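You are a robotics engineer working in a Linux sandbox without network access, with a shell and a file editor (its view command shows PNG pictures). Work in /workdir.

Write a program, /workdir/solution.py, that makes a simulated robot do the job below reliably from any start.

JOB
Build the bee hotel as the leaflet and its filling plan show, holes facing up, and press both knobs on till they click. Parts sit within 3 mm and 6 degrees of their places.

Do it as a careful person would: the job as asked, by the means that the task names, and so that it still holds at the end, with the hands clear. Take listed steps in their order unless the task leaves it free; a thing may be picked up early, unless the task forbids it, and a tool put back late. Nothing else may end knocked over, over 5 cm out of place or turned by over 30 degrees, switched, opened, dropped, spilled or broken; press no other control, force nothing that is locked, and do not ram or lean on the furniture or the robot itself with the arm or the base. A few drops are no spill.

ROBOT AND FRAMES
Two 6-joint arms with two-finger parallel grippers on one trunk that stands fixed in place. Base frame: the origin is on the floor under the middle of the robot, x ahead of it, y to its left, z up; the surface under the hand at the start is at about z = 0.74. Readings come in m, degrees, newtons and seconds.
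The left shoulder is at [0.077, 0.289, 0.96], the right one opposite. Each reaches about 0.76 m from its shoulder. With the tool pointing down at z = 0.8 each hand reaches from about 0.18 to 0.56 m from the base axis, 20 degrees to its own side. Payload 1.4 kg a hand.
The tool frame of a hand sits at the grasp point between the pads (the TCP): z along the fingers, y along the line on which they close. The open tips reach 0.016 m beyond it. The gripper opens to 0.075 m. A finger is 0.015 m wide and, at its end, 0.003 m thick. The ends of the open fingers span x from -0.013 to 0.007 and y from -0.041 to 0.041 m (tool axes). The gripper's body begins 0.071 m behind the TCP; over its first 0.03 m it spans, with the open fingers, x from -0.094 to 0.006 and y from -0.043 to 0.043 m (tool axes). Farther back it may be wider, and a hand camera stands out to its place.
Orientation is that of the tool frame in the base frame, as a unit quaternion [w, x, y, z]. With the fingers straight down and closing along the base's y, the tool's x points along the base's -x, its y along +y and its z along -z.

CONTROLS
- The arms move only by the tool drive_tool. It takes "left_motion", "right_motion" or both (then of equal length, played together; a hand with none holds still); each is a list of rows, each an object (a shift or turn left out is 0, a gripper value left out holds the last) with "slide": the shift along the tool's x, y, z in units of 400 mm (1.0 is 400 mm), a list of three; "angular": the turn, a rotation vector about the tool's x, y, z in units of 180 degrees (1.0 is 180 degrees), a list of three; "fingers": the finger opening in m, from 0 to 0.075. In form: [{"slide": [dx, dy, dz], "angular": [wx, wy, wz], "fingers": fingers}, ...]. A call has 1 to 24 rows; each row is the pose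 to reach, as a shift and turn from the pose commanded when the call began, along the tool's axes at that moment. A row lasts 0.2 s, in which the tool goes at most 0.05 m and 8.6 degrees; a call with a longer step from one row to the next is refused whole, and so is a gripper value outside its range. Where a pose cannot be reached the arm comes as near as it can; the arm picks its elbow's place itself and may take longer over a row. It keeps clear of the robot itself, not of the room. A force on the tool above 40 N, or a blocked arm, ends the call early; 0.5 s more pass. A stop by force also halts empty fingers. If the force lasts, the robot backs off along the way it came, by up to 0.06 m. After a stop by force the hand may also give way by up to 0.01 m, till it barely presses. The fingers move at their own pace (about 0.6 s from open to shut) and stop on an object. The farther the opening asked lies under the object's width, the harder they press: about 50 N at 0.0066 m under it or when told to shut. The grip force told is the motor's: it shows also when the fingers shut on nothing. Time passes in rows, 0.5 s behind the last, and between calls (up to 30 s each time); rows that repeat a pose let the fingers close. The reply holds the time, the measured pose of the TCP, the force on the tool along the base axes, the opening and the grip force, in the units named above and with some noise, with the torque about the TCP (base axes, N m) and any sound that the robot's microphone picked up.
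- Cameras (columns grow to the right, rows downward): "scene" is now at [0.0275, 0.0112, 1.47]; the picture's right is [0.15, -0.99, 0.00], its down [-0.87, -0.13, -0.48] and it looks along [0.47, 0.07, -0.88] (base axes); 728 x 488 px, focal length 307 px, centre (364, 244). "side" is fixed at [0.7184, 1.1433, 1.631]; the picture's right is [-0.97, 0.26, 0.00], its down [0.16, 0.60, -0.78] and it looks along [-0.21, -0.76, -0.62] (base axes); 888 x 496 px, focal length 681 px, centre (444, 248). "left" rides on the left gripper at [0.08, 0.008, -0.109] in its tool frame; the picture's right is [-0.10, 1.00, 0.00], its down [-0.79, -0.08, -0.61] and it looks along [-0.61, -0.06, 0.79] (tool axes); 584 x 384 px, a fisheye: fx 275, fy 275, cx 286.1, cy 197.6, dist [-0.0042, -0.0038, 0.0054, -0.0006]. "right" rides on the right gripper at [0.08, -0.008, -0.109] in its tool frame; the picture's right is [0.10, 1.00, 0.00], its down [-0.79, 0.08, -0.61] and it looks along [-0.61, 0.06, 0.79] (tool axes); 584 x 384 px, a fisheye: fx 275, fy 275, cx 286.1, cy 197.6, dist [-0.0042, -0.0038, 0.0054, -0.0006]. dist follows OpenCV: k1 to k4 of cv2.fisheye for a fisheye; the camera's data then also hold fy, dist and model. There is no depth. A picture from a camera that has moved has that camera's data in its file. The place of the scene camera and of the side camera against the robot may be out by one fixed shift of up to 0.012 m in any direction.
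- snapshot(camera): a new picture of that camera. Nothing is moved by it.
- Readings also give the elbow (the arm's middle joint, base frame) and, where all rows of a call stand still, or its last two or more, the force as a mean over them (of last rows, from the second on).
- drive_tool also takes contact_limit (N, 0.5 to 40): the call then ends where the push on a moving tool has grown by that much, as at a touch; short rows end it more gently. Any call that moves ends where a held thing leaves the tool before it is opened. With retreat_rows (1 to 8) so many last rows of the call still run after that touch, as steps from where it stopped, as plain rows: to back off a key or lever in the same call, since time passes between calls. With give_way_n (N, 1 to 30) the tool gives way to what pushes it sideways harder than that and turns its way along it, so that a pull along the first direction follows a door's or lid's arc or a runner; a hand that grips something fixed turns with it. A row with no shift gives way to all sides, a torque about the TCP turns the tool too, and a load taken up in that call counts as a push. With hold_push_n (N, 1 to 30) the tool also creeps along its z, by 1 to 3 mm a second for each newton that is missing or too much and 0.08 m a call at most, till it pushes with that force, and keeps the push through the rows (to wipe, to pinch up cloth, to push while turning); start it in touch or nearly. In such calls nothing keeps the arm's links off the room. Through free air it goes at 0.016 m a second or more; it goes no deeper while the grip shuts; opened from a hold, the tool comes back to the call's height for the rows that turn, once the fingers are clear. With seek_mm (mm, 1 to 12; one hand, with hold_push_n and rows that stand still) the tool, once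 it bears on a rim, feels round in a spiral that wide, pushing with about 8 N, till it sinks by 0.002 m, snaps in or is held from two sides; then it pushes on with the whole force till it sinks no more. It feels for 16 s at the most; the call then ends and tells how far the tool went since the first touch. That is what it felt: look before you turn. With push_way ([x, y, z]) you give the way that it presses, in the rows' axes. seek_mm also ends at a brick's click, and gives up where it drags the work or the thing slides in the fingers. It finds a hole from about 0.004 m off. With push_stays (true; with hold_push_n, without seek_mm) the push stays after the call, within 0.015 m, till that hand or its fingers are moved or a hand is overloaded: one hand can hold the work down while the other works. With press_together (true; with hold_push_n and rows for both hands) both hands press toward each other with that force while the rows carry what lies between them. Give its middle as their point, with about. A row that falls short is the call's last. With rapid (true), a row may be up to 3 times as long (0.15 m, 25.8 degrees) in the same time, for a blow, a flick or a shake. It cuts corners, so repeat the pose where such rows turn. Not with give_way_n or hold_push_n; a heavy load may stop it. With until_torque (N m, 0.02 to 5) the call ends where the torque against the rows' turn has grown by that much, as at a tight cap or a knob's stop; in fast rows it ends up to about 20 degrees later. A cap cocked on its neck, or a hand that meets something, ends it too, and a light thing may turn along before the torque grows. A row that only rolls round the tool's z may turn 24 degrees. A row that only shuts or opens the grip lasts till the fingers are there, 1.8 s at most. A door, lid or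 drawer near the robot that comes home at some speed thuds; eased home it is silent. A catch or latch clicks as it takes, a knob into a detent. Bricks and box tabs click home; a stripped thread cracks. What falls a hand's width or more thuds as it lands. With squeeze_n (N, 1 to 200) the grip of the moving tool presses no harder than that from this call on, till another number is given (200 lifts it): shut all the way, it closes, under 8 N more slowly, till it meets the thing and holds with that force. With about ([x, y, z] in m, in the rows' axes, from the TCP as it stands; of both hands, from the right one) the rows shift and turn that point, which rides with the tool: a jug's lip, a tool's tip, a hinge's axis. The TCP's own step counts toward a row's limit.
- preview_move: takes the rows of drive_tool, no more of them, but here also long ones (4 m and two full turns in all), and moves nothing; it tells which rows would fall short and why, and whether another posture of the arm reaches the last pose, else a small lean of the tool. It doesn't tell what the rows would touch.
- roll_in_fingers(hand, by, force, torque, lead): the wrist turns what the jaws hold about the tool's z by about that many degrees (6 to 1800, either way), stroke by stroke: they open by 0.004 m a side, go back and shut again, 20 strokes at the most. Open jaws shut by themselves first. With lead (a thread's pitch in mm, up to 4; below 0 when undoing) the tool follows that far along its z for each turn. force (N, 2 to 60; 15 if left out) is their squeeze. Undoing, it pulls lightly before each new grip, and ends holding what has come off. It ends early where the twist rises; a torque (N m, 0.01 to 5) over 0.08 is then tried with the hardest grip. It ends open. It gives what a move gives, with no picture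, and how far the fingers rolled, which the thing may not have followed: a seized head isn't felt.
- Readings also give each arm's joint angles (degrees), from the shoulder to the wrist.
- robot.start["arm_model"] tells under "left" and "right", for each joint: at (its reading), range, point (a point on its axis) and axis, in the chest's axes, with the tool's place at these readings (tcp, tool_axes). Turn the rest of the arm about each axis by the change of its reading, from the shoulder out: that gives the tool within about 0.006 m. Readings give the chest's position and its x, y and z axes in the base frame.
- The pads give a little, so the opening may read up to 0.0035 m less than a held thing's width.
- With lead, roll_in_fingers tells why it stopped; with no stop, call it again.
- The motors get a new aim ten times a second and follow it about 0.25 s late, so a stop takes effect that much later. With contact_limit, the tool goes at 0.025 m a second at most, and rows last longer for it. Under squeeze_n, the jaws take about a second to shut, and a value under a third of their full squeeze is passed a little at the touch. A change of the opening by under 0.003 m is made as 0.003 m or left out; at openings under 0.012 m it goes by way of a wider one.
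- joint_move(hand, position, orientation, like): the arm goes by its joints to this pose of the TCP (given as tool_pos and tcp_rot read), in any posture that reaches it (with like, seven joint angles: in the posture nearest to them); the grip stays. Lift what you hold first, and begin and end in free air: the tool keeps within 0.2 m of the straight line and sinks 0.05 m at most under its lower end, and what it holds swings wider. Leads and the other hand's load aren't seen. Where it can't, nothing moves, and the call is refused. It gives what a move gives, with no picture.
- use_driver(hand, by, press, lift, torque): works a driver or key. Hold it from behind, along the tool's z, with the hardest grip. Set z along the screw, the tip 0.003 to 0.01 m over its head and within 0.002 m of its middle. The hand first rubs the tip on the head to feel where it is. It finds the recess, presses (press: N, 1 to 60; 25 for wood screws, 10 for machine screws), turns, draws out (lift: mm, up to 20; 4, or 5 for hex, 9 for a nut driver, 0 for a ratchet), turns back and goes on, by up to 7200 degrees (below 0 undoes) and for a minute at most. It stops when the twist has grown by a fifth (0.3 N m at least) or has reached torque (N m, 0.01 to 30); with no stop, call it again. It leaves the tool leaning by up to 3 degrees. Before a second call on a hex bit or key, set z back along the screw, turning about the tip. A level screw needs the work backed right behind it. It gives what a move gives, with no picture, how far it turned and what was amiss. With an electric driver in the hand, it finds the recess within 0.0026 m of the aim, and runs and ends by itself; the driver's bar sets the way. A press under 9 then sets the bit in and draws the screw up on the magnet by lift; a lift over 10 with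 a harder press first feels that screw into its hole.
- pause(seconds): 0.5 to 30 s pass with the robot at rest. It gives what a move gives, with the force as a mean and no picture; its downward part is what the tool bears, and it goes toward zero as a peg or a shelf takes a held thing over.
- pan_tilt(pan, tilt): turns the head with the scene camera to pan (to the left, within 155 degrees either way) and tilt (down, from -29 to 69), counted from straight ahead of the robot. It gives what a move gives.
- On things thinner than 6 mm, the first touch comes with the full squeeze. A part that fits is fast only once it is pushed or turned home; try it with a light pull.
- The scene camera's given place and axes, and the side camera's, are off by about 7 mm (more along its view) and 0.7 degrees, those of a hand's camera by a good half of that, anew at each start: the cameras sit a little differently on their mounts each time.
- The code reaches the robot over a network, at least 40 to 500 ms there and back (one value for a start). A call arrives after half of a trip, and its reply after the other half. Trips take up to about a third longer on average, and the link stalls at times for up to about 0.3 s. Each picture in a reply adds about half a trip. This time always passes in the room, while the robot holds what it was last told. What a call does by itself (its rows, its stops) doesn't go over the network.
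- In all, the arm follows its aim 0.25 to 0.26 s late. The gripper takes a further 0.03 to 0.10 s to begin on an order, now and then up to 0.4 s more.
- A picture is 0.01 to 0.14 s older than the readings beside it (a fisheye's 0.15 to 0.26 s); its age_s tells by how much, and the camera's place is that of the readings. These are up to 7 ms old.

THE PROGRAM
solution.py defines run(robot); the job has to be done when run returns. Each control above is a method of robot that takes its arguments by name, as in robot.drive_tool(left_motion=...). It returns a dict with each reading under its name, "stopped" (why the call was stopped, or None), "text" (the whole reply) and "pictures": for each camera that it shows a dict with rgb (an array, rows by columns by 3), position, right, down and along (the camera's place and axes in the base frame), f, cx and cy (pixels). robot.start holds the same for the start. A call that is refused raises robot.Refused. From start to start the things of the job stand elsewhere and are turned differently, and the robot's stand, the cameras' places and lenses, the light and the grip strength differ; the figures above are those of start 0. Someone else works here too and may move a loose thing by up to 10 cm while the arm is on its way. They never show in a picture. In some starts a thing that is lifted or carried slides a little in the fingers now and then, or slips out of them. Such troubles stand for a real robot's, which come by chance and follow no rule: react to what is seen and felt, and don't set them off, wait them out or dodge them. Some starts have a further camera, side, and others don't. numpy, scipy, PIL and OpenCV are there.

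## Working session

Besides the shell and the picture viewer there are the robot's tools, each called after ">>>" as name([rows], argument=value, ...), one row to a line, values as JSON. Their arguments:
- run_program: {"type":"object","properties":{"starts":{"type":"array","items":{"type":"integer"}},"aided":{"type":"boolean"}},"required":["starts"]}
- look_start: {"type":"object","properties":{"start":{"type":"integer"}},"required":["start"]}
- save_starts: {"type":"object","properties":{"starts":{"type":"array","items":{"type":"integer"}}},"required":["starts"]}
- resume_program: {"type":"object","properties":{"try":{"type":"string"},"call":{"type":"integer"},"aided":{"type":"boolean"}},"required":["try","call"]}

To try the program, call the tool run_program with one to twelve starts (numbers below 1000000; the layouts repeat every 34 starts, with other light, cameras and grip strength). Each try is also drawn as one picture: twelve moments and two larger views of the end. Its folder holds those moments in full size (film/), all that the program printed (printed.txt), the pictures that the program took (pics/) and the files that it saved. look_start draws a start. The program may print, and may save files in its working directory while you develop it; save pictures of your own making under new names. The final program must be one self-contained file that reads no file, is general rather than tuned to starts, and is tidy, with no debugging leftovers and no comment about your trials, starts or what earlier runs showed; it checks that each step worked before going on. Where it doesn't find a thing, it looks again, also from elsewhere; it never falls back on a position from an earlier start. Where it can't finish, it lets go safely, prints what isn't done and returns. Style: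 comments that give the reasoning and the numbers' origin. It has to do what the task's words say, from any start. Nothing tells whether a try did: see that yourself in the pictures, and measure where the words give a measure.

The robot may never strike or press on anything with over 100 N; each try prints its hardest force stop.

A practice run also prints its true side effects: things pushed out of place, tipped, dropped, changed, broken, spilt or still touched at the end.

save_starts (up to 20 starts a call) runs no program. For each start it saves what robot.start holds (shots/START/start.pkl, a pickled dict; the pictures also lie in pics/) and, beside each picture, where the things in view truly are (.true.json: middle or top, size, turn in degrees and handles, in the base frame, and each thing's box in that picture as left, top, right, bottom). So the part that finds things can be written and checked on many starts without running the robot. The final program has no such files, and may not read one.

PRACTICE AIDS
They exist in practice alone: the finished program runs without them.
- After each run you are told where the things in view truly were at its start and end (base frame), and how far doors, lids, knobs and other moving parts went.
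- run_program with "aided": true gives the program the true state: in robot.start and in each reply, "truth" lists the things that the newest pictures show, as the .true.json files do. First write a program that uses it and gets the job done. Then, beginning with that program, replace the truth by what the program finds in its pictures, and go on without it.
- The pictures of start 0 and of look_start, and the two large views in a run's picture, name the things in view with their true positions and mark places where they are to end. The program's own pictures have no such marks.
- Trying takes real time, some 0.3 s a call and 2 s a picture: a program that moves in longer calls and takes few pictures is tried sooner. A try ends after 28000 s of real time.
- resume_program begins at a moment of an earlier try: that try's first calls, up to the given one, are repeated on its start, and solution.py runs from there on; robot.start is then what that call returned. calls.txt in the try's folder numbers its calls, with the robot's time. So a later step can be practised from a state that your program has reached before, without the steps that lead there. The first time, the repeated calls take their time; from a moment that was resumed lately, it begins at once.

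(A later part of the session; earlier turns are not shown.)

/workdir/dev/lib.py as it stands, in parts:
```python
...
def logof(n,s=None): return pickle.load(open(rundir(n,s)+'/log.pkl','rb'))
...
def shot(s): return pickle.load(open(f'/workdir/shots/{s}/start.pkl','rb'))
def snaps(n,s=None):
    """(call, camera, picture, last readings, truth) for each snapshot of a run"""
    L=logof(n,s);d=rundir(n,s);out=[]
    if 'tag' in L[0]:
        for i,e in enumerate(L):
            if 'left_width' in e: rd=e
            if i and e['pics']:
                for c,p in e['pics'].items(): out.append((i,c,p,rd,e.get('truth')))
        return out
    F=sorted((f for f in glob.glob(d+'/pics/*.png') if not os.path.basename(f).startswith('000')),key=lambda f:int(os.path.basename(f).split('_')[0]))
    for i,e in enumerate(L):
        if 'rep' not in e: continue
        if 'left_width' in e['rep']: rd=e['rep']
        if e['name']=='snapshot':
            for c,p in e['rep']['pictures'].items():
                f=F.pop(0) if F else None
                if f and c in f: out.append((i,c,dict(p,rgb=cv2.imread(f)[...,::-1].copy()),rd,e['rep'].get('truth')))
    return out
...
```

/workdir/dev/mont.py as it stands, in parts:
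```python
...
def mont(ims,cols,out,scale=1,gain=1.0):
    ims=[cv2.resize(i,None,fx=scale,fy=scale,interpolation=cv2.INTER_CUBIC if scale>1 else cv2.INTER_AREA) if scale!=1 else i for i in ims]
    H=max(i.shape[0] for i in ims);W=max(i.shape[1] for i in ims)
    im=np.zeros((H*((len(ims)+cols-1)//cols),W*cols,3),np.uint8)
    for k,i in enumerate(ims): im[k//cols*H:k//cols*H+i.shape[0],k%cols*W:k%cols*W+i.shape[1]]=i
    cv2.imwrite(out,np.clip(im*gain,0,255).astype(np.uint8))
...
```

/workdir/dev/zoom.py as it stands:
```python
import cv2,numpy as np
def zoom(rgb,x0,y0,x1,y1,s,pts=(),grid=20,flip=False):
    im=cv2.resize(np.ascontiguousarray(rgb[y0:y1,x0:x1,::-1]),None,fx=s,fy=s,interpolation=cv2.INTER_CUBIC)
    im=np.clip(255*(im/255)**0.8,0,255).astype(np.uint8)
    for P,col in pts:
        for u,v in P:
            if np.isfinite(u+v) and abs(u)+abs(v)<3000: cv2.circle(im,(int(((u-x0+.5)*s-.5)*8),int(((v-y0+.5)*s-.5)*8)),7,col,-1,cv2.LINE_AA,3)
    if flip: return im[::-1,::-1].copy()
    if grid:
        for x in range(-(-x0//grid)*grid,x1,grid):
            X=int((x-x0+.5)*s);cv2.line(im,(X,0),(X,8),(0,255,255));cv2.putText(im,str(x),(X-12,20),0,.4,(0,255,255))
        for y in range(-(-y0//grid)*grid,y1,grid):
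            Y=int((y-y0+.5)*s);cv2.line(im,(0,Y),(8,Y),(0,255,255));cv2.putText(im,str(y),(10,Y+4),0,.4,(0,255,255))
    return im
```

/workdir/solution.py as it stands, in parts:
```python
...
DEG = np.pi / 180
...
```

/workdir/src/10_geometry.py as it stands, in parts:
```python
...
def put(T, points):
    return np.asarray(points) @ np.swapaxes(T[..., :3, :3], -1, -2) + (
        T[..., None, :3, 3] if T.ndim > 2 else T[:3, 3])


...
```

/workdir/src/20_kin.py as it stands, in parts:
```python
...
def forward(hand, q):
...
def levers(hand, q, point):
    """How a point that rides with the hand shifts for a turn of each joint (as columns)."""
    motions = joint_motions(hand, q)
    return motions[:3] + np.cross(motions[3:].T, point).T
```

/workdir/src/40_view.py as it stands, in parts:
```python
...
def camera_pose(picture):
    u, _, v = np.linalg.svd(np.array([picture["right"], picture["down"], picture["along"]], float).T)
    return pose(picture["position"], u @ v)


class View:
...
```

```bash
cd /workdir; python3 - <<'E'
exec(open('/workdir/dev/lib.py').read())
for s in(2,3,5,9,22,23,25):
    L=logof(9,s)
    for i,e in enumerate(L):
        t=[l for l in e.get('rep',{}).get('text','').split('\n') if not l.startswith(('time','left_','right_','chest','head')) and l.strip()]
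        if t and e['name']=='drive_tool': print(s,i,' '.join(t)[:420], (e['aim']/DEG).round() if 'aim' in e else '')
E
python3 - <<'E'
import cv2,sys,glob
sys.path.insert(0,'/workdir/dev');from mont import mont
mont([cv2.imread(f'/workdir/shots/{s}/pics/'+[f for f in sorted(__import__('os').listdir(f'/workdir/shots/{s}/pics')) if f.endswith('side.png')][0]) for s in (26,0) ],2,'/workdir/tmp/a.png')
E
```

```text
2 3 left joints allow a turn about the tool's z of: [120.0, -130.0] 
2 4 left joints allow a turn about the tool's z of: [130.0, -120.0] [100. -11.   5.  -9.   0.   0.]
2 5 right joints allow a turn about the tool's z of: [130.0, -130.0] 
2 6 right joints allow a turn about the tool's z of: [120.0, -130.0] [-100.  -11.    5.  -11.    0.   -0.]
2 9 left joints allow a turn about the tool's z of: [120.0, -130.0] 
2 10 left joints allow a turn about the tool's z of: [120.0, -130.0] [  6.  -5.  15. -19.  -2.  -7.]
2 11 left joints allow a turn about the tool's z of: [120.0, -120.0] 
2 12 left joints allow a turn about the tool's z of: [120.0, -120.0] [-37.  47. -44. -17.   1.   0.]
2 13 left joints allow a turn about the tool's z of: [120.0, -120.0] [-37.  35.  -8. -52.   0.   0.]
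2 15 left joints allow a turn about the tool's z of: [120.0, -120.0] [-37.  47. -45. -16.   0.   0.]
2 16 left joints allow a turn about the tool's z of: [120.0, -120.0] [  0.   6.  13. -29.   0.   0.]
2 17 left joints allow a turn about the tool's z of: [120.0, -120.0] [  0.  -3.  43. -65.   0.   0.]
2 19 left joints allow a turn about the tool's z of: [120.0, -120.0] [  0.   2.  20. -35.   1.   0.]
2 20 left joints allow a turn about the tool's z of: [120.0, -120.0] [-13.  47. -43. -24.   0.   0.]
2 21 left joints allow a turn about the tool's z of: [120.0, -120.0] [-13.  57. -45. -25.   0.   0.]
2 23 left joints allow a turn about the tool's z of: [120.0, -120.0] [-13.  47. -47. -20.   0.   0.]
2 24 left joints allow a turn about the tool's z of: [120.0, -120.0] 
2 25 left joints allow a turn about the tool's z of: [120.0, -120.0] [-38.  -9.  29. -43.   0.   0.]
2 26 left joints allow a turn about the tool's z of: [120.0, -120.0] [-38.   6.  35. -53.   1.   0.]
2 28 left joints allow a turn about the tool's z of: [120.0, -120.0] [-38.  -3.  22. -35.   1.   0.]
2 29 left joints allow a turn about the tool's z of: [120.0, -120.0] [ -4.  47. -42. -30.   1.   0.]
2 30 left joints allow a turn about the tool's z of: [120.0, -120.0] [ -4.  62. -53. -23.   1.   0.]
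2 32 left joints allow a turn about the tool's z of: [120.0, -120.0] [ -4.  46. -44. -28.   1.   0.]
2 33 left joints allow a turn about the tool's z of: [160.0, -80.0] [-41.  53. -49. -20.  16.  39.]
2 35 left joints allow a turn about the tool's z of: [120.0, -120.0] [-40.  56. -55. -22.  -0.  -0.]
2 37 left joints allow a turn about the tool's z of: [70.0, -160.0] [-44.  49. -46. -14. -10. -41.]
2 39 left joints allow a turn about the tool's z of: [150.0, -90.0] [-40.  52. -49. -12.   7.  30.]
2 41 left joints allow a turn about the tool's z of: [120.0, -130.0] 
2 42 left joints allow a turn about the tool's z of: [120.0, -130.0] [  7.  -7.  15. -19.  -2.  -7.]
2 43 left joints allow a turn about the tool's z of: [120.0, -130.0] 
2 44 left joints allow a turn about the tool's z of: [130.0, -120.0] [100. -11.   5.  -9.   0.   0.]
2 45 right joints allow a turn about the tool's z of: [130.0, -120.0] 
2 46 right joints allow a turn about the tool's z of: [130.0, -120.0] [ -6.  -5.  15. -19.   2.   7.]
2 47 right joints allow a turn about the tool's z of: [120.0, -120.0] [-37.  34. -22. -28.  -1.  -0.]
2 48 right joints allow a turn about the tool's z of: [120.0, -120.0] [-37.  41. -16. -35.  -1.  -0.]
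2 50 right joints allow a turn about the tool's z of: [120.0, -120.0] [-37.  33. -23. -25.  -0.  -0.]
2 51 right joints allow a turn about the tool's z of: [120.0, -120.0] [-29.  55. -59.  -8.  -1.  -0.]
2 52 right joints allow a turn about the tool's z of: [120.0, -120.0] [-29.  36. -10. -52.  -1.  -0.]
2 54 right joints allow a turn about the tool's z of: [120.0, -120.0] [-29.  51. -51. -14.  -1.  -0.]
2 55 right joints allow a turn about the tool's z of: [120.0, -120.0] [ -2.  16.   1. -34.  -0.  -0.]
2 56 right joints allow a turn about the tool's z of: [120.0, -120.0] [ -2.  29.   3. -39.  -0.  -0.]
2 58 right joints allow a turn about the tool's z of: [120.0, -120.0] [ -2.  17.  -0. -32.  -1.  -0.]
2 59 right joints allow a turn about the tool's z of: [80.0, -160.0] [ 38.  43. -33. -26. -13. -36.]
2 61 right joints allow a turn about the tool's z of: [130.0, -110.0] [ 30.  40. -30. -29.   4.  10.]
2 63 right joints allow a turn about the tool's z of: [180.0, -60.0] [ 31.  33. -19. -27.  17.  52.]
2 65 right joints allow a turn about the tool's z of: [90.0, -140.0] 
2 66 right joints allow a turn about the tool's z of: [90.0, -140.0] [ 35.  50. -45. -19.  -7. -24.]
2 68 right joints allow a turn about the tool's z of: [130.0, -120.0] 
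2 69 right joints allow a turn about the tool's z of: [130.0, -120.0] [ -7.  -7.  15. -18.   2.   7.]
2 70 right joints allow a turn about the tool's z of: [130.0, -120.0] 
2 71 right joints allow a turn about the tool's z of: [120.0, -130.0] [-100.  -11.    5.   -9.   -0.   -0.]
3 3 left joints allow a turn about the tool's z of: [150.0, -90.0] 
3 4 left joints allow a turn about the tool's z of: [120.0, -130.0] 
3 5 left joints allow a turn about the tool's z of: [120.0, -130.0] [100. -11.   5. -11.  -0.  -0.]
3 6 right joints allow a turn about the tool's z of: [130.0, -120.0] 
3 7 right joints allow a turn about the tool's z of: [130.0, -120.0] [-100.  -11.    5.  -11.   -0.    0.]
3 10 left joints allow a turn about the tool's z of: [120.0, -130.0] 
3 11 left joints allow a turn about the tool's z of: [120.0, -130.0] [  6.  -5.  15. -19.  -2.  -7.]
3 12 left joints allow a turn about the tool's z of: [120.0, -120.0] [-21.  46. -41. -31.   0.   0.]
3 13 left joints allow a turn about the tool's z of: [120.0, -120.0] [-21.  47. -25. -45.   0.   0.]
3 15 left joints allow a turn about the tool's z of: [120.0, -120.0] [-21.  44. -41. -29.   0.   0.]
3 16 left joints allow a turn about the tool's z of: [120.0, -120.0] [-17.  57. -50. -54.   0.   0.]
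3 17 left joints allow a turn about the tool's z of: [120.0, -120.0] [-17.  61. -43. -61.   1.   0.]
3 19 left joints allow a turn about the tool's z of: [120.0, -120.0] [-17.  51. -42. -59.   1.   0.]
3 20 left joints allow a turn about the tool's z of: [120.0, -120.0] [ -3.  59. -55. -49.   0.   0.]
3 21 left joints allow a turn about the tool's z of: [120.0, -120.0] [ -3.  61. -43. -61.   1.   0.]
3 23 left joints allow a turn about the tool's z of: [120.0, -120.0] [ -3.  50. -40. -61.   0.   0.]
3 24 left joints allow a turn about the tool's z of: [120.0, -120.0] 
3 25 left joints allow a turn about the tool's z of: [120.0, -120.0] [-28.   1.  20. -42.   0.   0.]
3 26 left joints allow a turn about the tool's z of: [120.0, -120.0] [-28.  15.  24. -51.   0.   0.]
3 28 left joints allow a turn about the tool's z of: [120.0, -120.0] [-28.   7.  12. -34.   1.   0.]
3 29 left joints allow a turn about the tool's z of: [120.0, -120.0] [  6.  10.  11. -37.   0.   0.]
3 30 left joints allow a turn about the tool's z of: [120.0, -120.0] [  6.  23.  13. -41.   1.   0.]
3 32 left joints allow a turn about the tool's z of: [120.0, -120.0] [  6.   9.  10. -34.   1.   0.]
3 33 left joints allow a turn about the tool's z of: [160.0, -80.0] 
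3 34 left joints allow a turn about the tool's z of: [160.0, -80.0] [-41.  53. -49. -20.  16.  39.]
3 36 left joints allow a turn about the tool's z of: [120.0, -120.0] [-40.  56. -55. -22.  -0.  -0.]
3 38 left joints allow a turn about the tool's z of: [70.0, -160.0] [-44.  49. -46. -14. -10. -41.]
3 40 left joints allow a turn about the tool's z of: [150.0, -90.0] [-40.  52. -49. -12.   7.  30.]
3 42 left joints allow a turn about the tool's z of: [120.0, -130.0] 
3 43 left joints allow a turn about the tool's z of: [120.0, -130.0] [  7.  -7.  15. -19.  -2.  -7.]
3 44 left joints allow a turn about the tool's z of: [120.0, -130.0] 
3 45 left joints allow a turn about the tool's z of: [130.0, -120.0] [100. -11.   5.  -9.   0.   0.]
3 46 right joints allow a turn about the tool's z of: [130.0, -120.0] 
3 47 right joints allow a turn about the tool's z of: [130.0, -120.0] [ -6.  -5.  15. -19.   2.   7.]
3 48 right joints allow a turn about the tool's z of: [120.0, -120.0] [-19.  43. -38. -22.  -0.  -0.]
3 49 right joints allow a turn about the tool's z of: [120.0, -120.0] [-19.  50. -31. -28.  -0.  -0.]
3 51 right joints allow a turn about the tool's z of: [120.0, -120.0] [-19.  43. -40. -18.  -1.  -0.]
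3 52 right joints allow a turn about the tool's z of: [120.0, -120.0] [-28.  56. -61. -12.  -0.  -0.]
3 53 right joints allow a turn about the tool's z of: [120.0, -120.0] [-28.  42. -20. -48.  -0.  -0.]
3 55 right joints allow a turn about the tool's z of: [120.0, -120.0] [-28.  52. -52. -19.  -0.  -0.]
3 56 right joints allow a turn about the tool's z of: [120.0, -120.0] [-16.  48. -48. -27.  -1.  -0.]
3 57 right joints allow a turn about the tool's z of: [120.0, -120.0] [-16.  61. -53. -24.  -0.  -0.]
3 59 right joints allow a turn about the tool's z of: [120.0, -120.0] [-16.  49. -49. -26.  -1.  -0.]
3 60 right joints allow a turn about the tool's z of: [80.0, -150.0] 
3 61 right joints allow a turn about the tool's z of: [80.0, -160.0] [ 38.  41. -32. -27. -13. -36.]
3 63 right joints allow a turn about the tool's z of: [130.0, -110.0] [ 30.  40. -30. -29.   4.  10.]
3 65 right joints allow a turn about the tool's z of: [180.0, -60.0] [ 31.  33. -19. -27.  17.  52.]
3 67 right joints allow a turn about the tool's z of: [90.0, -140.0] 
3 68 right joints allow a turn about the tool's z of: [90.0, -140.0] [ 35.  50. -45. -19.  -7. -24.]
3 70 right joints allow a turn about the tool's z of: [130.0, -120.0] 
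3 71 right joints allow a turn about the tool's z of: [130.0, -120.0] [ -7.  -7.  15. -18.   2.   7.]
3 72 right joints allow a turn about the tool's z of: [130.0, -120.0] 
3 73 right joints allow a turn about the tool's z of: [120.0, -130.0] [-100.  -11.    5.   -9.   -0.   -0.]
5 3 left joints allow a turn about the tool's z of: [130.0, -120.0] [100. -11.   5.  -9.  -0.   0.]
5 4 right joints allow a turn about the tool's z of: [120.0, -130.0] 
5 5 right joints allow a turn about the tool's z of: [120.0, -130.0] [-100.  -11.    5.   -9.    0.   -0.]
5 8 left joints allow a turn about the tool's z of: [120.0, -130.0] 
5 9 left joints allow a turn about the tool's z of: [120.0, -130.0] [  6.  -5.  15. -19.  -2.  -7.]
5 10 left joints allow a turn about the tool's z of: [120.0, -120.0] [  6.  55. -56. -29.   0.   0.]
5 11 left joints allow a turn about the tool's z of: [120.0, -120.0] [  6.  63. -54. -32.   0.   0.]
5 13 left joints allow a turn about the tool's z of: [120.0, -120.0] [  6.  54. -58. -27.   1.   0.]
5 14 left joints allow a turn about the tool's z of: [120.0, -120.0] [ 25.  52. -45. -57.   1.   0.]
5 15 left joints allow a turn about the tool's z of: [120.0, -120.0] [ 25.  68. -59. -46.   0.   0.]
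5 17 left joints allow a turn about the tool's z of: [120.0, -120.0] [ 25.  58. -57. -46.   0.   0.]
5 18 left joints allow a turn about the tool's z of: [120.0, -120.0] [ 36.  39. -33. -17.   1.   0.]
5 19 left joints allow a turn about the tool's z of: [120.0, -120.0] [ 36.  37. -13. -39.   0.   0.]
5 21 left joints allow a turn about the tool's z of: [120.0, -120.0] [ 36.  34. -26. -24.   0.   0.]
5 22 left joints allow a turn about the tool's z of: [120.0, -120.0] [ 12.  -3.  24. -44.   1.   0.]
5 23 left joints allow a turn about the tool's z of: [120.0, -120.0] [ 12.  12.  28. -52.   0.   0.]
5 25 left joints allow a turn about the tool's z of: [120.0, -120.0] [ 12.   3.  16. -35.   0.   0.]
5 26 left joints allow a turn about the tool's z of: [120.0, -120.0] [  5.  42. -36. -21.   1.   0.]
5 27 left joints allow a turn about the tool's z of: [120.0, -120.0] [  5.  56. -42. -18.   0.   0.]
5 29 left joints allow a turn about the tool's z of: [120.0, -120.0] [  5.  42. -38. -20.   0.   0.]
5 30 left joints allow a turn about the tool's z of: [160.0, -80.0] 
5 31 left joints allow a turn about the tool's z of: [160.0, -80.0] [-41.  53. -49. -21.  16.  39.]
5 33 left joints allow a turn about the tool's z of: [120.0, -120.0] [-40.  56. -55. -22.  -0.  -0.]
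5 35 left joints allow a turn about the tool's z of: [70.0, -160.0] [-44.  49. -46. -14. -10. -41.]
5 37 left joints allow a turn about the tool's z of: [150.0, -90.0] [-40.  52. -49. -12.   7.  30.]
5 39 left joints allow a turn about the tool's z of: [120.0, -130.0] 
5 40 left joints allow a turn about the tool's z of: [120.0, -130.0] [  7.  -7.  15. -19.  -2.  -7.]
5 41 left joints allow a turn about the tool's z of: [120.0, -130.0] 
5 42 left joints allow a turn about the tool's z of: [130.0, -120.0] [100. -11.   5.  -9.   0.   0.]
5 43 right joints allow a turn about the tool's z of: [130.0, -120.0] 
5 44 right joints allow a turn about the tool's z of: [130.0, -120.0] [ -6.  -5.  15. -19.   2.   7.]
5 45 right joints allow a turn about the tool's z of: [200.0, -50.0] [ 30.  -3.  24. -27.  14.  66.]
5 46 right joints allow a turn about the tool's z of: [200.0, -40.0] [ 23.  -0.  41. -48.  24.  71.]
5 48 right joints allow a turn about the tool's z of: [200.0, -50.0] [ 30.  -5.  24. -26.  13.  65.]
5 49 right joints allow a turn about the tool's z of: [200.0, -40.0] [ 19.  13.   7. -25.  24.  76.]
5 50 right joints allow a turn about the tool's z of: [200.0, -40.0] [ 22.  18.  19. -42.  18.  73.]
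5 52 right joints allow a turn about the tool's z of: [200.0, -40.0] [ 24.  13.   4. -22.  14.  71.]
5 53 right joints allow a turn about the tool's z of: [120.0, -120.0] [  2.  39. -31. -24.  -0.  -0.]
5 54 right joints allow a turn about the tool's z of: [120.0, -120.0] [  2.  46. -24. -31.  -1.  -0.]
5 56 right joints allow a turn about the tool's z of: [120.0, -120.0] [  2.  38. -32. -21.  -1.  -0.]
5 57 right joints allow a turn about the tool's z of: [120.0, -120.0] [-10.  24. -10. -24.  -1.  -0.]
5 58 right joints allow a turn about the tool's z of: [120.0, -120.0] [-10.  14.  23. -63.  -0.  -0.]
5 60 right joints allow a turn about the tool's z of: [120.0, -120.0] [-10.  20.  -2. -32.  -0.  -0.]
5 61 right joints allow a turn about the tool's z of: [120.0, -120.0] [  6.  56. -58. -27.  -0.  -0.]
5 62 right joints allow a turn about the tool's z of: [120.0, -120.0] [  6.  57. -43. -41.  -1.  -0.]
5 64 right joints allow a turn about the tool's z of: [120.0, -120.0] [  6.  57. -60. -26.  -1.  -0.]
5 65 right joints allow a turn about the tool's z of: [80.0, -160.0] [ 38.  41. -32. -26. -13. -36.]
5 67 right joints allow a turn about the tool's z of: [130.0, -110.0] [ 30.  40. -30. -29.   4.  10.]
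5 69 right joints allow a turn about the tool's z of: [180.0, -60.0] [ 31.  33. -19. -27.  17.  52.]
5 71 right joints allow a turn about the tool's z of: [90.0, -140.0] 
5 72 right joints allow a turn about the tool's z of: [90.0, -140.0] [ 35.  50. -45. -19.  -7. -24.]
5 74 right joints allow a turn about the tool's z of: [130.0, -120.0] 
5 75 right joints allow a turn about the tool's z of: [130.0, -120.0] [ -7.  -7.  15. -18.   2.   7.]
5 76 right joints allow a turn about the tool's z of: [130.0, -120.0] 
5 77 right joints allow a turn about the tool's z of: [120.0, -130.0] [-100.  -11.    5.   -9.   -0.   -0.]
< truncated lines 160-241 >
...pproached as far as the arm can: row 15 (row 15: joint 4 at its end (1 is at the shoulder); short by 0.003 m and 4.0 degrees) left joints allow a turn about the tool's z of: [10.0, -90.0] [-40.  52. -49. -12.   7.  30.]
22 41 left joints allow a turn about the tool's z of: [100.0, -140.0] 
22 42 left joints allow a turn about the tool's z of: [100.0, -140.0] [  7.  -7.  15. -19.  -2.  -7.]
22 43 left hand out of reach, approached as far as the arm can: row 18 (row 18: joint 4 at its end (1 is at the shoulder); short by 0.019 m and 5.0 degrees) left joints allow a turn about the tool's z of: [120.0, -130.0] 
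22 44 left hand out of reach, approached as far as the arm can: row 5 (row 5: joint 4 at its end (1 is at the shoulder); short by 0.005 m and 1.0 degrees) left joints allow a turn about the tool's z of: [120.0, -120.0] [100. -11.   5.  -9.   0.   0.]
22 45 right joints allow a turn about the tool's z of: [130.0, -120.0] 
22 46 right joints allow a turn about the tool's z of: [130.0, -120.0] [ -6.  -5.  15. -19.   2.   7.]
22 47 right joints allow a turn about the tool's z of: [220.0, -40.0] [ 14. -24.  39. -20.  15.  73.]
22 48 right joints allow a turn about the tool's z of: [220.0, -30.0] [  3. -19.  56. -40.  25.  83.]
22 50 right joints allow a turn about the tool's z of: [220.0, -40.0] [ 13. -24.  38. -19.  14.  73.]
22 51 right joints allow a turn about the tool's z of: [220.0, -30.0] [  1.  -3.  24. -23.  25.  85.]
22 52 right joints allow a turn about the tool's z of: [210.0, -30.0] [  5.   2.  39. -43.  19.  82.]
22 54 right joints allow a turn about the tool's z of: [210.0, -30.0] [  8.  -5.  23. -22.  14.  79.]
22 55 right joints allow a turn about the tool's z of: [120.0, -120.0] 
22 56 right joints allow a turn about the tool's z of: [120.0, -120.0] [ 19.  40. -32. -24.  -0.  -0.]
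22 57 right joints allow a turn about the tool's z of: [120.0, -120.0] [ 19.  46. -25. -31.  -0.  -0.]
22 59 right joints allow a turn about the tool's z of: [120.0, -120.0] [ 19.  39. -34. -21.  -0.  -0.]
22 60 right joints allow a turn about the tool's z of: [120.0, -120.0] [ -9.  35. -26. -17.  -0.  -0.]
22 61 right joints allow a turn about the tool's z of: [120.0, -120.0] [ -9.  22.  13. -60.  -1.  -0.]
22 63 right joints allow a turn about the tool's z of: [120.0, -120.0] [ -9.  29. -15. -28.  -0.  -0.]
22 64 right joints allow a turn about the tool's z of: [120.0, -120.0] [ 27.  22.  -6. -32.  -0.  -0.]
22 65 right joints allow a turn about the tool's z of: [120.0, -120.0] [ 27.  34.  -5. -36.  -0.  -0.]
22 67 right joints allow a turn about the tool's z of: [120.0, -120.0] [ 27.  22.  -7. -30.  -0.  -0.]
22 68 right joints allow a turn about the tool's z of: [80.0, -160.0] [ 38.  43. -33. -26. -13. -36.]
22 70 right joints allow a turn about the tool's z of: [130.0, -110.0] [ 30.  40. -30. -29.   4.  10.]
22 72 right joints allow a turn about the tool's z of: [180.0, -60.0] [ 31.  33. -19. -27.  17.  52.]
22 74 right joints allow a turn about the tool's z of: [90.0, -140.0] 
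22 75 right joints allow a turn about the tool's z of: [90.0, -140.0] [ 35.  50. -45. -19.  -7. -24.]
22 77 right joints allow a turn about the tool's z of: [130.0, -120.0] 
22 78 right joints allow a turn about the tool's z of: [130.0, -120.0] [ -7.  -7.  15. -18.   2.   7.]
22 79 right joints allow a turn about the tool's z of: [130.0, -120.0] 
22 80 right joints allow a turn about the tool's z of: [130.0, -130.0] [-100.  -11.    5.   -9.   -0.   -0.]
23 3 left joints allow a turn about the tool's z of: [150.0, -90.0] 
23 4 left joints allow a turn about the tool's z of: [120.0, -130.0] 
23 5 left joints allow a turn about the tool's z of: [120.0, -130.0] [100. -11.   5. -11.  -0.  -0.]
23 6 right joints allow a turn about the tool's z of: [120.0, -130.0] 
23 7 right joints allow a turn about the tool's z of: [130.0, -120.0] [-100.  -11.    5.  -11.   -0.    0.]
23 10 left joints allow a turn about the tool's z of: [120.0, -130.0] 
23 11 left joints allow a turn about the tool's z of: [120.0, -130.0] [  6.  -5.  15. -19.  -2.  -7.]
23 12 left joints allow a turn about the tool's z of: [120.0, -120.0] 
23 13 left joints allow a turn about the tool's z of: [120.0, -120.0] [-10.  51. -49. -33.   0.   0.]
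23 14 left joints allow a turn about the tool's z of: [120.0, -120.0] [-10.  59. -47. -36.   0.   0.]
23 16 left joints allow a turn about the tool's z of: [120.0, -120.0] [-10.  50. -50. -31.   0.   0.]
23 17 left joints allow a turn about the tool's z of: [120.0, -120.0] [  3.  43. -39. -16.   1.   0.]
23 18 left joints allow a turn about the tool's z of: [120.0, -120.0] [  3.  31.  -2. -55.   0.   0.]
23 20 left joints allow a turn about the tool's z of: [120.0, -120.0] [  3.  42. -35. -21.   0.   0.]
23 21 left joints allow a turn about the tool's z of: [120.0, -120.0] [ -3.  59. -49. -66.   0.   0.]
23 22 left joints allow a turn about the tool's z of: [120.0, -120.0] [ -3.  71. -60. -58.   1.   0.]
23 24 left joints allow a turn about the tool's z of: [120.0, -120.0] [ -3.  59. -53. -62.   0.   0.]
23 25 left joints allow a turn about the tool's z of: [120.0, -120.0] 
23 26 left joints allow a turn about the tool's z of: [120.0, -120.0] [-21.   2.  19. -42.   1.   0.]
23 27 left joints allow a turn about the tool's z of: [120.0, -120.0] [-21.  16.  23. -51.   1.   0.]
23 29 left joints allow a turn about the tool's z of: [120.0, -120.0] [-21.   7.  11. -34.   1.   0.]
23 30 left joints allow a turn about the tool's z of: [120.0, -120.0] [ 10.  22.  -5. -32.   0.   0.]
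23 31 left joints allow a turn about the tool's z of: [120.0, -120.0] [ 10.  35.  -6. -35.   1.   0.]
23 33 left joints allow a turn about the tool's z of: [120.0, -120.0] [ 10.  21.  -6. -31.   1.   0.]
23 34 left joints allow a turn about the tool's z of: [160.0, -80.0] 
23 35 left joints allow a turn about the tool's z of: [160.0, -80.0] [-41.  53. -49. -20.  16.  39.]
23 37 left joints allow a turn about the tool's z of: [120.0, -120.0] [-40.  56. -55. -22.  -0.  -0.]
23 39 left joints allow a turn about the tool's z of: [70.0, -160.0] [-44.  49. -46. -14. -10. -41.]
23 41 left joints allow a turn about the tool's z of: [150.0, -90.0] [-40.  52. -49. -12.   7.  30.]
23 43 left joints allow a turn about the tool's z of: [120.0, -130.0] 
23 44 left joints allow a turn about the tool's z of: [120.0, -130.0] [  7.  -7.  15. -19.  -2.  -7.]
23 45 left joints allow a turn about the tool's z of: [120.0, -130.0] 
23 46 left joints allow a turn about the tool's z of: [130.0, -120.0] [100. -11.   5.  -9.   0.   0.]
23 47 right joints allow a turn about the tool's z of: [130.0, -120.0] 
23 48 right joints allow a turn about the tool's z of: [130.0, -120.0] [ -6.  -5.  15. -19.   2.   7.]
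23 49 right joints allow a turn about the tool's z of: [220.0, -20.0] 
23 50 right joints allow a turn about the tool's z of: [230.0, -10.0] [-19.   2.  20. -17.  15. 102.]
23 51 right joints allow a turn about the tool's z of: [240.0, 0.0] [-25.  10.  31. -32.  24. 109.]
23 53 right joints allow a turn about the tool's z of: [230.0, -10.0] [-18.  -0.  19. -16.  14. 102.]
23 54 right joints allow a turn about the tool's z of: [230.0, -10.0] [-20.  23.  -5. -10.  24. 105.]
23 55 right joints allow a turn about the tool's z of: [230.0, -10.0] [-18.  25.  10. -31.  19. 101.]
23 57 right joints allow a turn about the tool's z of: [230.0, -10.0] [-16.  18.  -3. -14.  14.  99.]
23 58 right joints allow a turn about the tool's z of: [130.0, -100.0] 
23 59 right joints allow a turn about the tool's z of: [120.0, -120.0] [-13.  41. -33. -23.  -0.  -0.]
23 60 right joints allow a turn about the tool's z of: [120.0, -120.0] [-13.  47. -27. -30.  -1.  -0.]
23 62 right joints allow a turn about the tool's z of: [120.0, -120.0] [-13.  40. -35. -20.  -0.  -0.]
23 63 right joints allow a turn about the tool's z of: [120.0, -120.0] [-26.  48. -42. -33.  -1.  -0.]
23 64 right joints allow a turn about the tool's z of: [120.0, -120.0] [-26.  52. -33. -42.  -0.  -0.]
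23 66 right joints allow a turn about the tool's z of: [120.0, -120.0] [-26.  54. -55. -23.  -0.  -0.]
23 67 right joints allow a turn about the tool's z of: [120.0, -120.0] 
23 68 right joints allow a turn about the tool's z of: [120.0, -120.0] [ 14.  -7.  27. -36.  -0.  -0.]
23 69 right joints allow a turn about the tool's z of: [120.0, -120.0] [ 14.   7.  33. -46.  -1.  -0.]
23 71 right joints allow a turn about the tool's z of: [120.0, -120.0] [ 14.  -7.  26. -35.  -1.  -0.]
23 72 right joints allow a turn about the tool's z of: [80.0, -160.0] [ 38.  43. -33. -26. -13. -36.]
23 74 right joints allow a turn about the tool's z of: [130.0, -110.0] [ 30.  40. -30. -29.   4.  10.]
23 76 right joints allow a turn about the tool's z of: [180.0, -60.0] [ 31.  33. -19. -27.  17.  52.]
23 78 right joints allow a turn about the tool's z of: [90.0, -140.0] 
23 79 right joints allow a turn about the tool's z of: [90.0, -140.0] [ 35.  50. -45. -19.  -7. -24.]
23 81 right joints allow a turn about the tool's z of: [130.0, -120.0] 
23 82 right joints allow a turn about the tool's z of: [130.0, -120.0] [ -7.  -7.  15. -18.   2.   7.]
23 83 right joints allow a turn about the tool's z of: [130.0, -130.0] 
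23 84 right joints allow a turn about the tool's z of: [120.0, -130.0] [-100.  -11.    5.   -9.   -0.   -0.]
25 3 left joints allow a turn about the tool's z of: [150.0, -100.0] 
25 4 left joints allow a turn about the tool's z of: [120.0, -130.0] [100. -11.   5. -11.   0.  -0.]
25 5 right joints allow a turn about the tool's z of: [110.0, -140.0] 
25 6 right joints allow a turn about the tool's z of: [130.0, -120.0] [-100.  -11.    5.  -11.   -0.    0.]
25 9 left joints allow a turn about the tool's z of: [120.0, -130.0] 
25 10 left joints allow a turn about the tool's z of: [120.0, -130.0] [  6.  -5.  15. -19.  -2.  -7.]
25 11 left joints allow a turn about the tool's z of: [120.0, -120.0] [-16.  38. -29. -24.   0.   0.]
25 12 left joints allow a turn about the tool's z of: [120.0, -120.0] [-16.  30.   1. -56.   0.   0.]
25 14 left joints allow a turn about the tool's z of: [120.0, -120.0] [-16.  39. -30. -22.   0.   0.]
25 15 left joints allow a turn about the tool's z of: [120.0, -120.0] [  6.  51. -52. -11.   0.   0.]
25 16 left joints allow a turn about the tool's z of: [120.0, -120.0] [  6.  35.  -8. -52.   0.   0.]
25 18 left joints allow a turn about the tool's z of: [120.0, -120.0] [  6.  47. -44. -17.   1.   0.]
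25 19 left joints allow a turn about the tool's z of: [120.0, -120.0] [ -1.  26. -12. -26.   1.   0.]
25 20 left joints allow a turn about the tool's z of: [120.0, -120.0] [ -1.  28.   4. -45.   0.   0.]
25 22 left joints allow a turn about the tool's z of: [120.0, -120.0] [ -1.  22.  -7. -30.   0.   0.]
25 23 left joints allow a turn about the tool's z of: [130.0, -130.0] [ -4. -22.  39. -40.   1.   0.]
25 24 left joints allow a turn about the tool's z of: [130.0, -120.0] [ -4.  -7.  47. -53.   1.   0.]
25 26 left joints allow a turn about the tool's z of: [130.0, -130.0] [ -4. -15.  33. -33.   0.   0.]
25 27 left joints allow a turn about the tool's z of: [120.0, -120.0] [ 13.  29. -15. -29.   0.   0.]
25 28 left joints allow a turn about the tool's z of: [120.0, -120.0] [ 13.  42. -17. -29.   0.   0.]
25 30 left joints allow a turn about the tool's z of: [120.0, -120.0] [ 13.  28. -16. -27.   0.   0.]
25 31 left joints allow a turn about the tool's z of: [160.0, -80.0] 
25 32 left joints allow a turn about the tool's z of: [160.0, -80.0] [-41.  53. -49. -20.  16.  39.]
25 34 left joints allow a turn about the tool's z of: [120.0, -120.0] [-40.  56. -55. -22.  -0.  -0.]
25 36 left joints allow a turn about the tool's z of: [70.0, -160.0] [-44.  49. -46. -14. -10. -41.]
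25 38 left joints allow a turn about the tool's z of: [150.0, -90.0] [-40.  52. -49. -12.   7.  30.]
25 40 left joints allow a turn about the tool's z of: [120.0, -130.0] 
25 41 left joints allow a turn about the tool's z of: [120.0, -130.0] [  7.  -7.  15. -19.  -2.  -7.]
25 42 left joints allow a turn about the tool's z of: [120.0, -130.0] 
25 43 left joints allow a turn about the tool's z of: [130.0, -120.0] [100. -11.   5.  -9.   0.   0.]
25 44 right joints allow a turn about the tool's z of: [130.0, -120.0] 
25 45 right joints allow a turn about the tool's z of: [130.0, -120.0] [ -6.  -5.  15. -19.   2.   7.]
25 46 right joints allow a turn about the tool's z of: [210.0, -30.0] 
25 47 right joints allow a turn about the tool's z of: [210.0, -30.0] [  4. -30.  42. -13.  15.  86.]
25 48 right joints allow a turn about the tool's z of: [80.0, -10.0] [ -8. -22.  58. -32.  25.  99.]
25 50 right joints allow a turn about the tool's z of: [210.0, -30.0] [  4. -30.  41. -13.  14.  86.]
25 51 right joints allow a turn about the tool's z of: [230.0, -20.0] [ -5.  -7.  28. -19.  25.  95.]
25 52 right joints allow a turn about the tool's z of: [220.0, -20.0] [ -1.  -2.  43. -39.  19.  91.]
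25 54 right joints allow a turn about the tool's z of: [220.0, -20.0] [  3. -10.  28. -19.  14.  87.]
25 55 right joints allow a turn about the tool's z of: [130.0, -110.0] 
25 56 right joints allow a turn about the tool's z of: [120.0, -120.0] [ -7.  11.  10. -36.  -0.  -0.]
25 57 right joints allow a turn about the tool's z of: [120.0, -120.0] [ -7.  19.  17. -46.  -1.  -0.]
25 59 right joints allow a turn about the tool's z of: [120.0, -120.0] [ -7.   9.   9. -34.  -0.  -0.]
25 60 right joints allow a turn about the tool's z of: [120.0, -120.0] [  1.  40. -32. -15.  -1.  -0.]
25 61 right joints allow a turn about the tool's z of: [120.0, -120.0] [  1.  24.   9. -59.  -1.  -0.]
25 63 right joints allow a turn about the tool's z of: [120.0, -120.0] [  1.  32. -19. -27.  -1.  -0.]
25 64 right joints allow a turn about the tool's z of: [120.0, -130.0] [ 47. -14.  33. -35.  -0.  -0.]
25 65 right joints allow a turn about the tool's z of: [120.0, -120.0] [ 47.  -0.  40. -46.  -1.  -0.]
25 67 right joints allow a turn about the tool's z of: [120.0, -130.0] [ 47. -14.  32. -33.  -1.  -0.]
25 68 right joints allow a turn about the tool's z of: [80.0, -160.0] [ 37.  43. -33. -26. -13. -36.]
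25 70 right joints allow a turn about the tool's z of: [130.0, -110.0] [ 30.  40. -30. -29.   4.  10.]
25 72 right joints allow a turn about the tool's z of: [180.0, -60.0] [ 31.  33. -19. -27.  17.  52.]
25 74 right joints allow a turn about the tool's z of: [90.0, -140.0] 
25 75 right joints allow a turn about the tool's z of: [90.0, -140.0] [ 35.  50. -45. -19.  -7. -24.]
25 77 right joints allow a turn about the tool's z of: [130.0, -120.0] 
25 78 right joints allow a turn about the tool's z of: [130.0, -120.0] [ -7.  -7.  15. -18.   2.   7.]
25 79 right joints allow a turn about the tool's z of: [130.0, -120.0] 
25 80 right joints allow a turn about the tool's z of: [120.0, -130.0] [-100.  -11.    5.   -9.   -0.   -0.]
```

View /workdir/tmp/a.png

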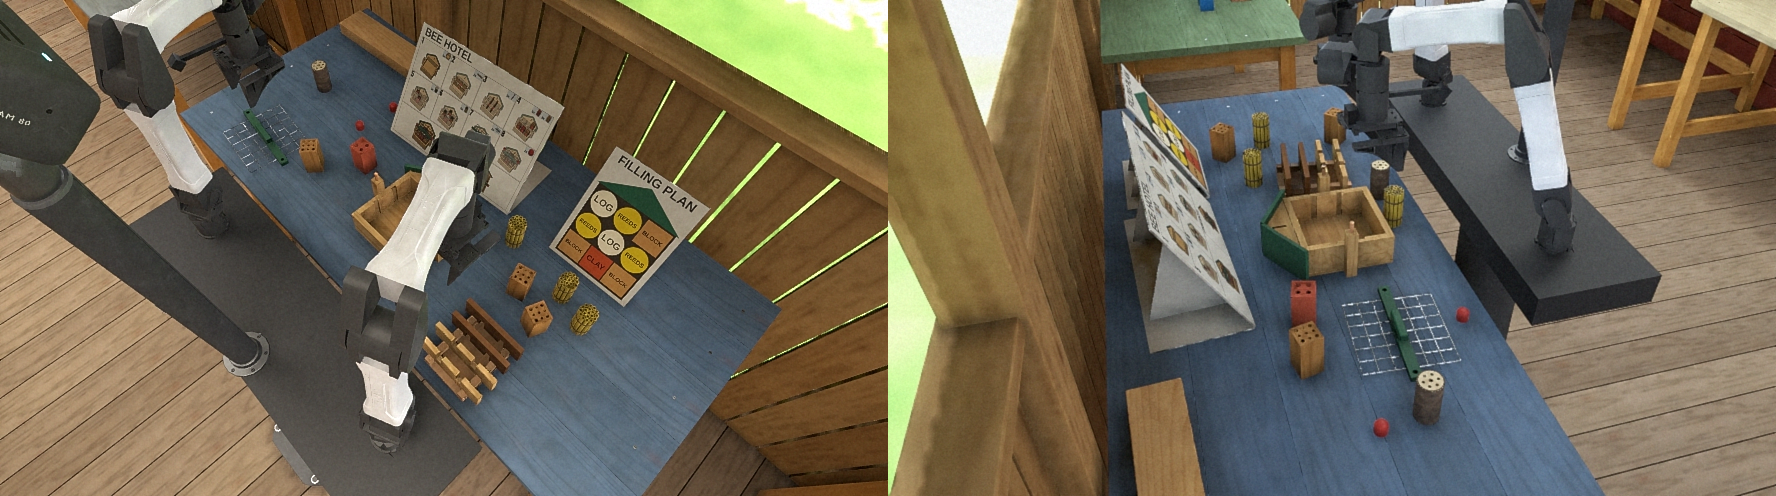

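```bash
cd /workdir
python3 - <<'E'
exec(open('/workdir/dev/lib.py').read())
for s in(9,22):
    t=[(i,l[l.find('('):][:200]) for i,e in enumerate(logof(9,s)) for l in e.get('rep',{}).get('text','').split('\n') if 'out of reach' in l];print(s,t[:1])
p=shot(0)['pictures']['side'];v=View(p);T=camera_pose(p)
def onz(v,T,uv,z): d=T[:3,:3]@np.r_[(np.array(uv)-v.centre)/v.focal,1];return T[:3,3]+d*(z-T[2,3])/d[2]
p2=snaps(9,2)[0][2];v2=View(p2);T2=camera_pose(p2)
for z in(.86,.88,.90,.92): print(z,onz(v,T,(647,296),z),onz(v,T,(772,275),z),onz(v2,T2,(165,321),z),onz(v2,T2,(125,457),z),onz(v,T,(647,323),z-.05))
R=[]
for s in(2,3,5,9,22,23,25):
    for e in logof(9,s):
        if 'aim' in e and (s,e['hand']) not in((9,'right'),(22,'left')): 
            c=e['hand'];q=e['q'];lev=-levers(c,q,put(forward(c,q),[0,0,-.10]))[2];R.append((s*2+(c=='left'),(e['aim']-q)/DEG,e['dir'],e['d']/DEG,lev))
a,lag,dr,d,lev=[np.array(x) for x in zip(*R)]
for j in range(6):
    m=abs(d[:,j])>2
    X=np.c_[dr[:,j],dr[:,j]*abs(lev[:,j])*(j==1),lev[:,j]*(j in(1,3)),np.ones(len(a)),dr[:,j]*np.log(abs(d[:,j])/10+1e-9)]
    c=np.linalg.lstsq(X[m],lag[m,j],rcond=None)[0];r=lag[:,j]-X@c;r2=r.copy()
    for k in np.unique(a):
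        mk=m&(a==k);Y=np.c_[dr[mk,j],np.ones(mk.sum())];r2[mk]-=Y@np.linalg.lstsq(Y,r[mk],rcond=None)[0]
    print(j+1,m.sum(),c.round(2),'sd %.2f %.2f'%(r[m].std(),r2[m].std()),'bias',np.array([np.mean(r[m&(a==k)]) for k in np.unique(a)]).std().round(2))
E
```

```text
9 [(59, "(row 1: the arm would meet the robot's body; short by 0.011 m and 1.0 degrees)")]
22 [(12, "(row 6: the arm would meet the robot's body; short by 0.009 m and 1.0 degrees)")]
0.86 [0.1686 0.4154 0.86  ] [-0.0675  0.4233  0.86  ] [0.1617 0.4363 0.86  ] [-0.0773  0.4262  0.86  ] [0.1662 0.4298 0.81  ]
0.88 [0.1828 0.4342 0.88  ] [-0.0471  0.442   0.88  ] [0.1573 0.422  0.88  ] [-0.0738  0.4122  0.88  ] [0.1796 0.4472 0.83  ]
0.9 [0.1971 0.4531 0.9   ] [-0.0268  0.4607  0.9   ] [0.1529 0.4076 0.9   ] [-0.0704  0.3982  0.9   ] [0.1931 0.4646 0.85  ]
0.92 [0.2114 0.472  0.92  ] [-0.0064  0.4793  0.92  ] [0.1486 0.3933 0.92  ] [-0.0669  0.3843  0.92  ] [0.2065 0.482  0.87  ]
1 153 [ 0.28  0.    0.   -0.    0.02] sd 0.13 0.12 bias 0.02
2 241 [ 0.11  2.09 -0.83  0.15  0.1 ] sd 0.32 0.30 bias 0.06
3 239 [ 0.41 -0.    0.   -0.07  0.14] sd 0.54 0.52 bias 0.1
4 218 [ 0.51 -0.   -1.14 -0.    0.14] sd 0.36 0.34 bias 0.07
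5 88 [ 0.58  0.    0.   -0.01 -0.04] sd 0.15 0.12 bias 0.05
6 129 [ 0.34 -0.    0.   -0.01  0.07] sd 0.18 0.15 bias 0.04
```

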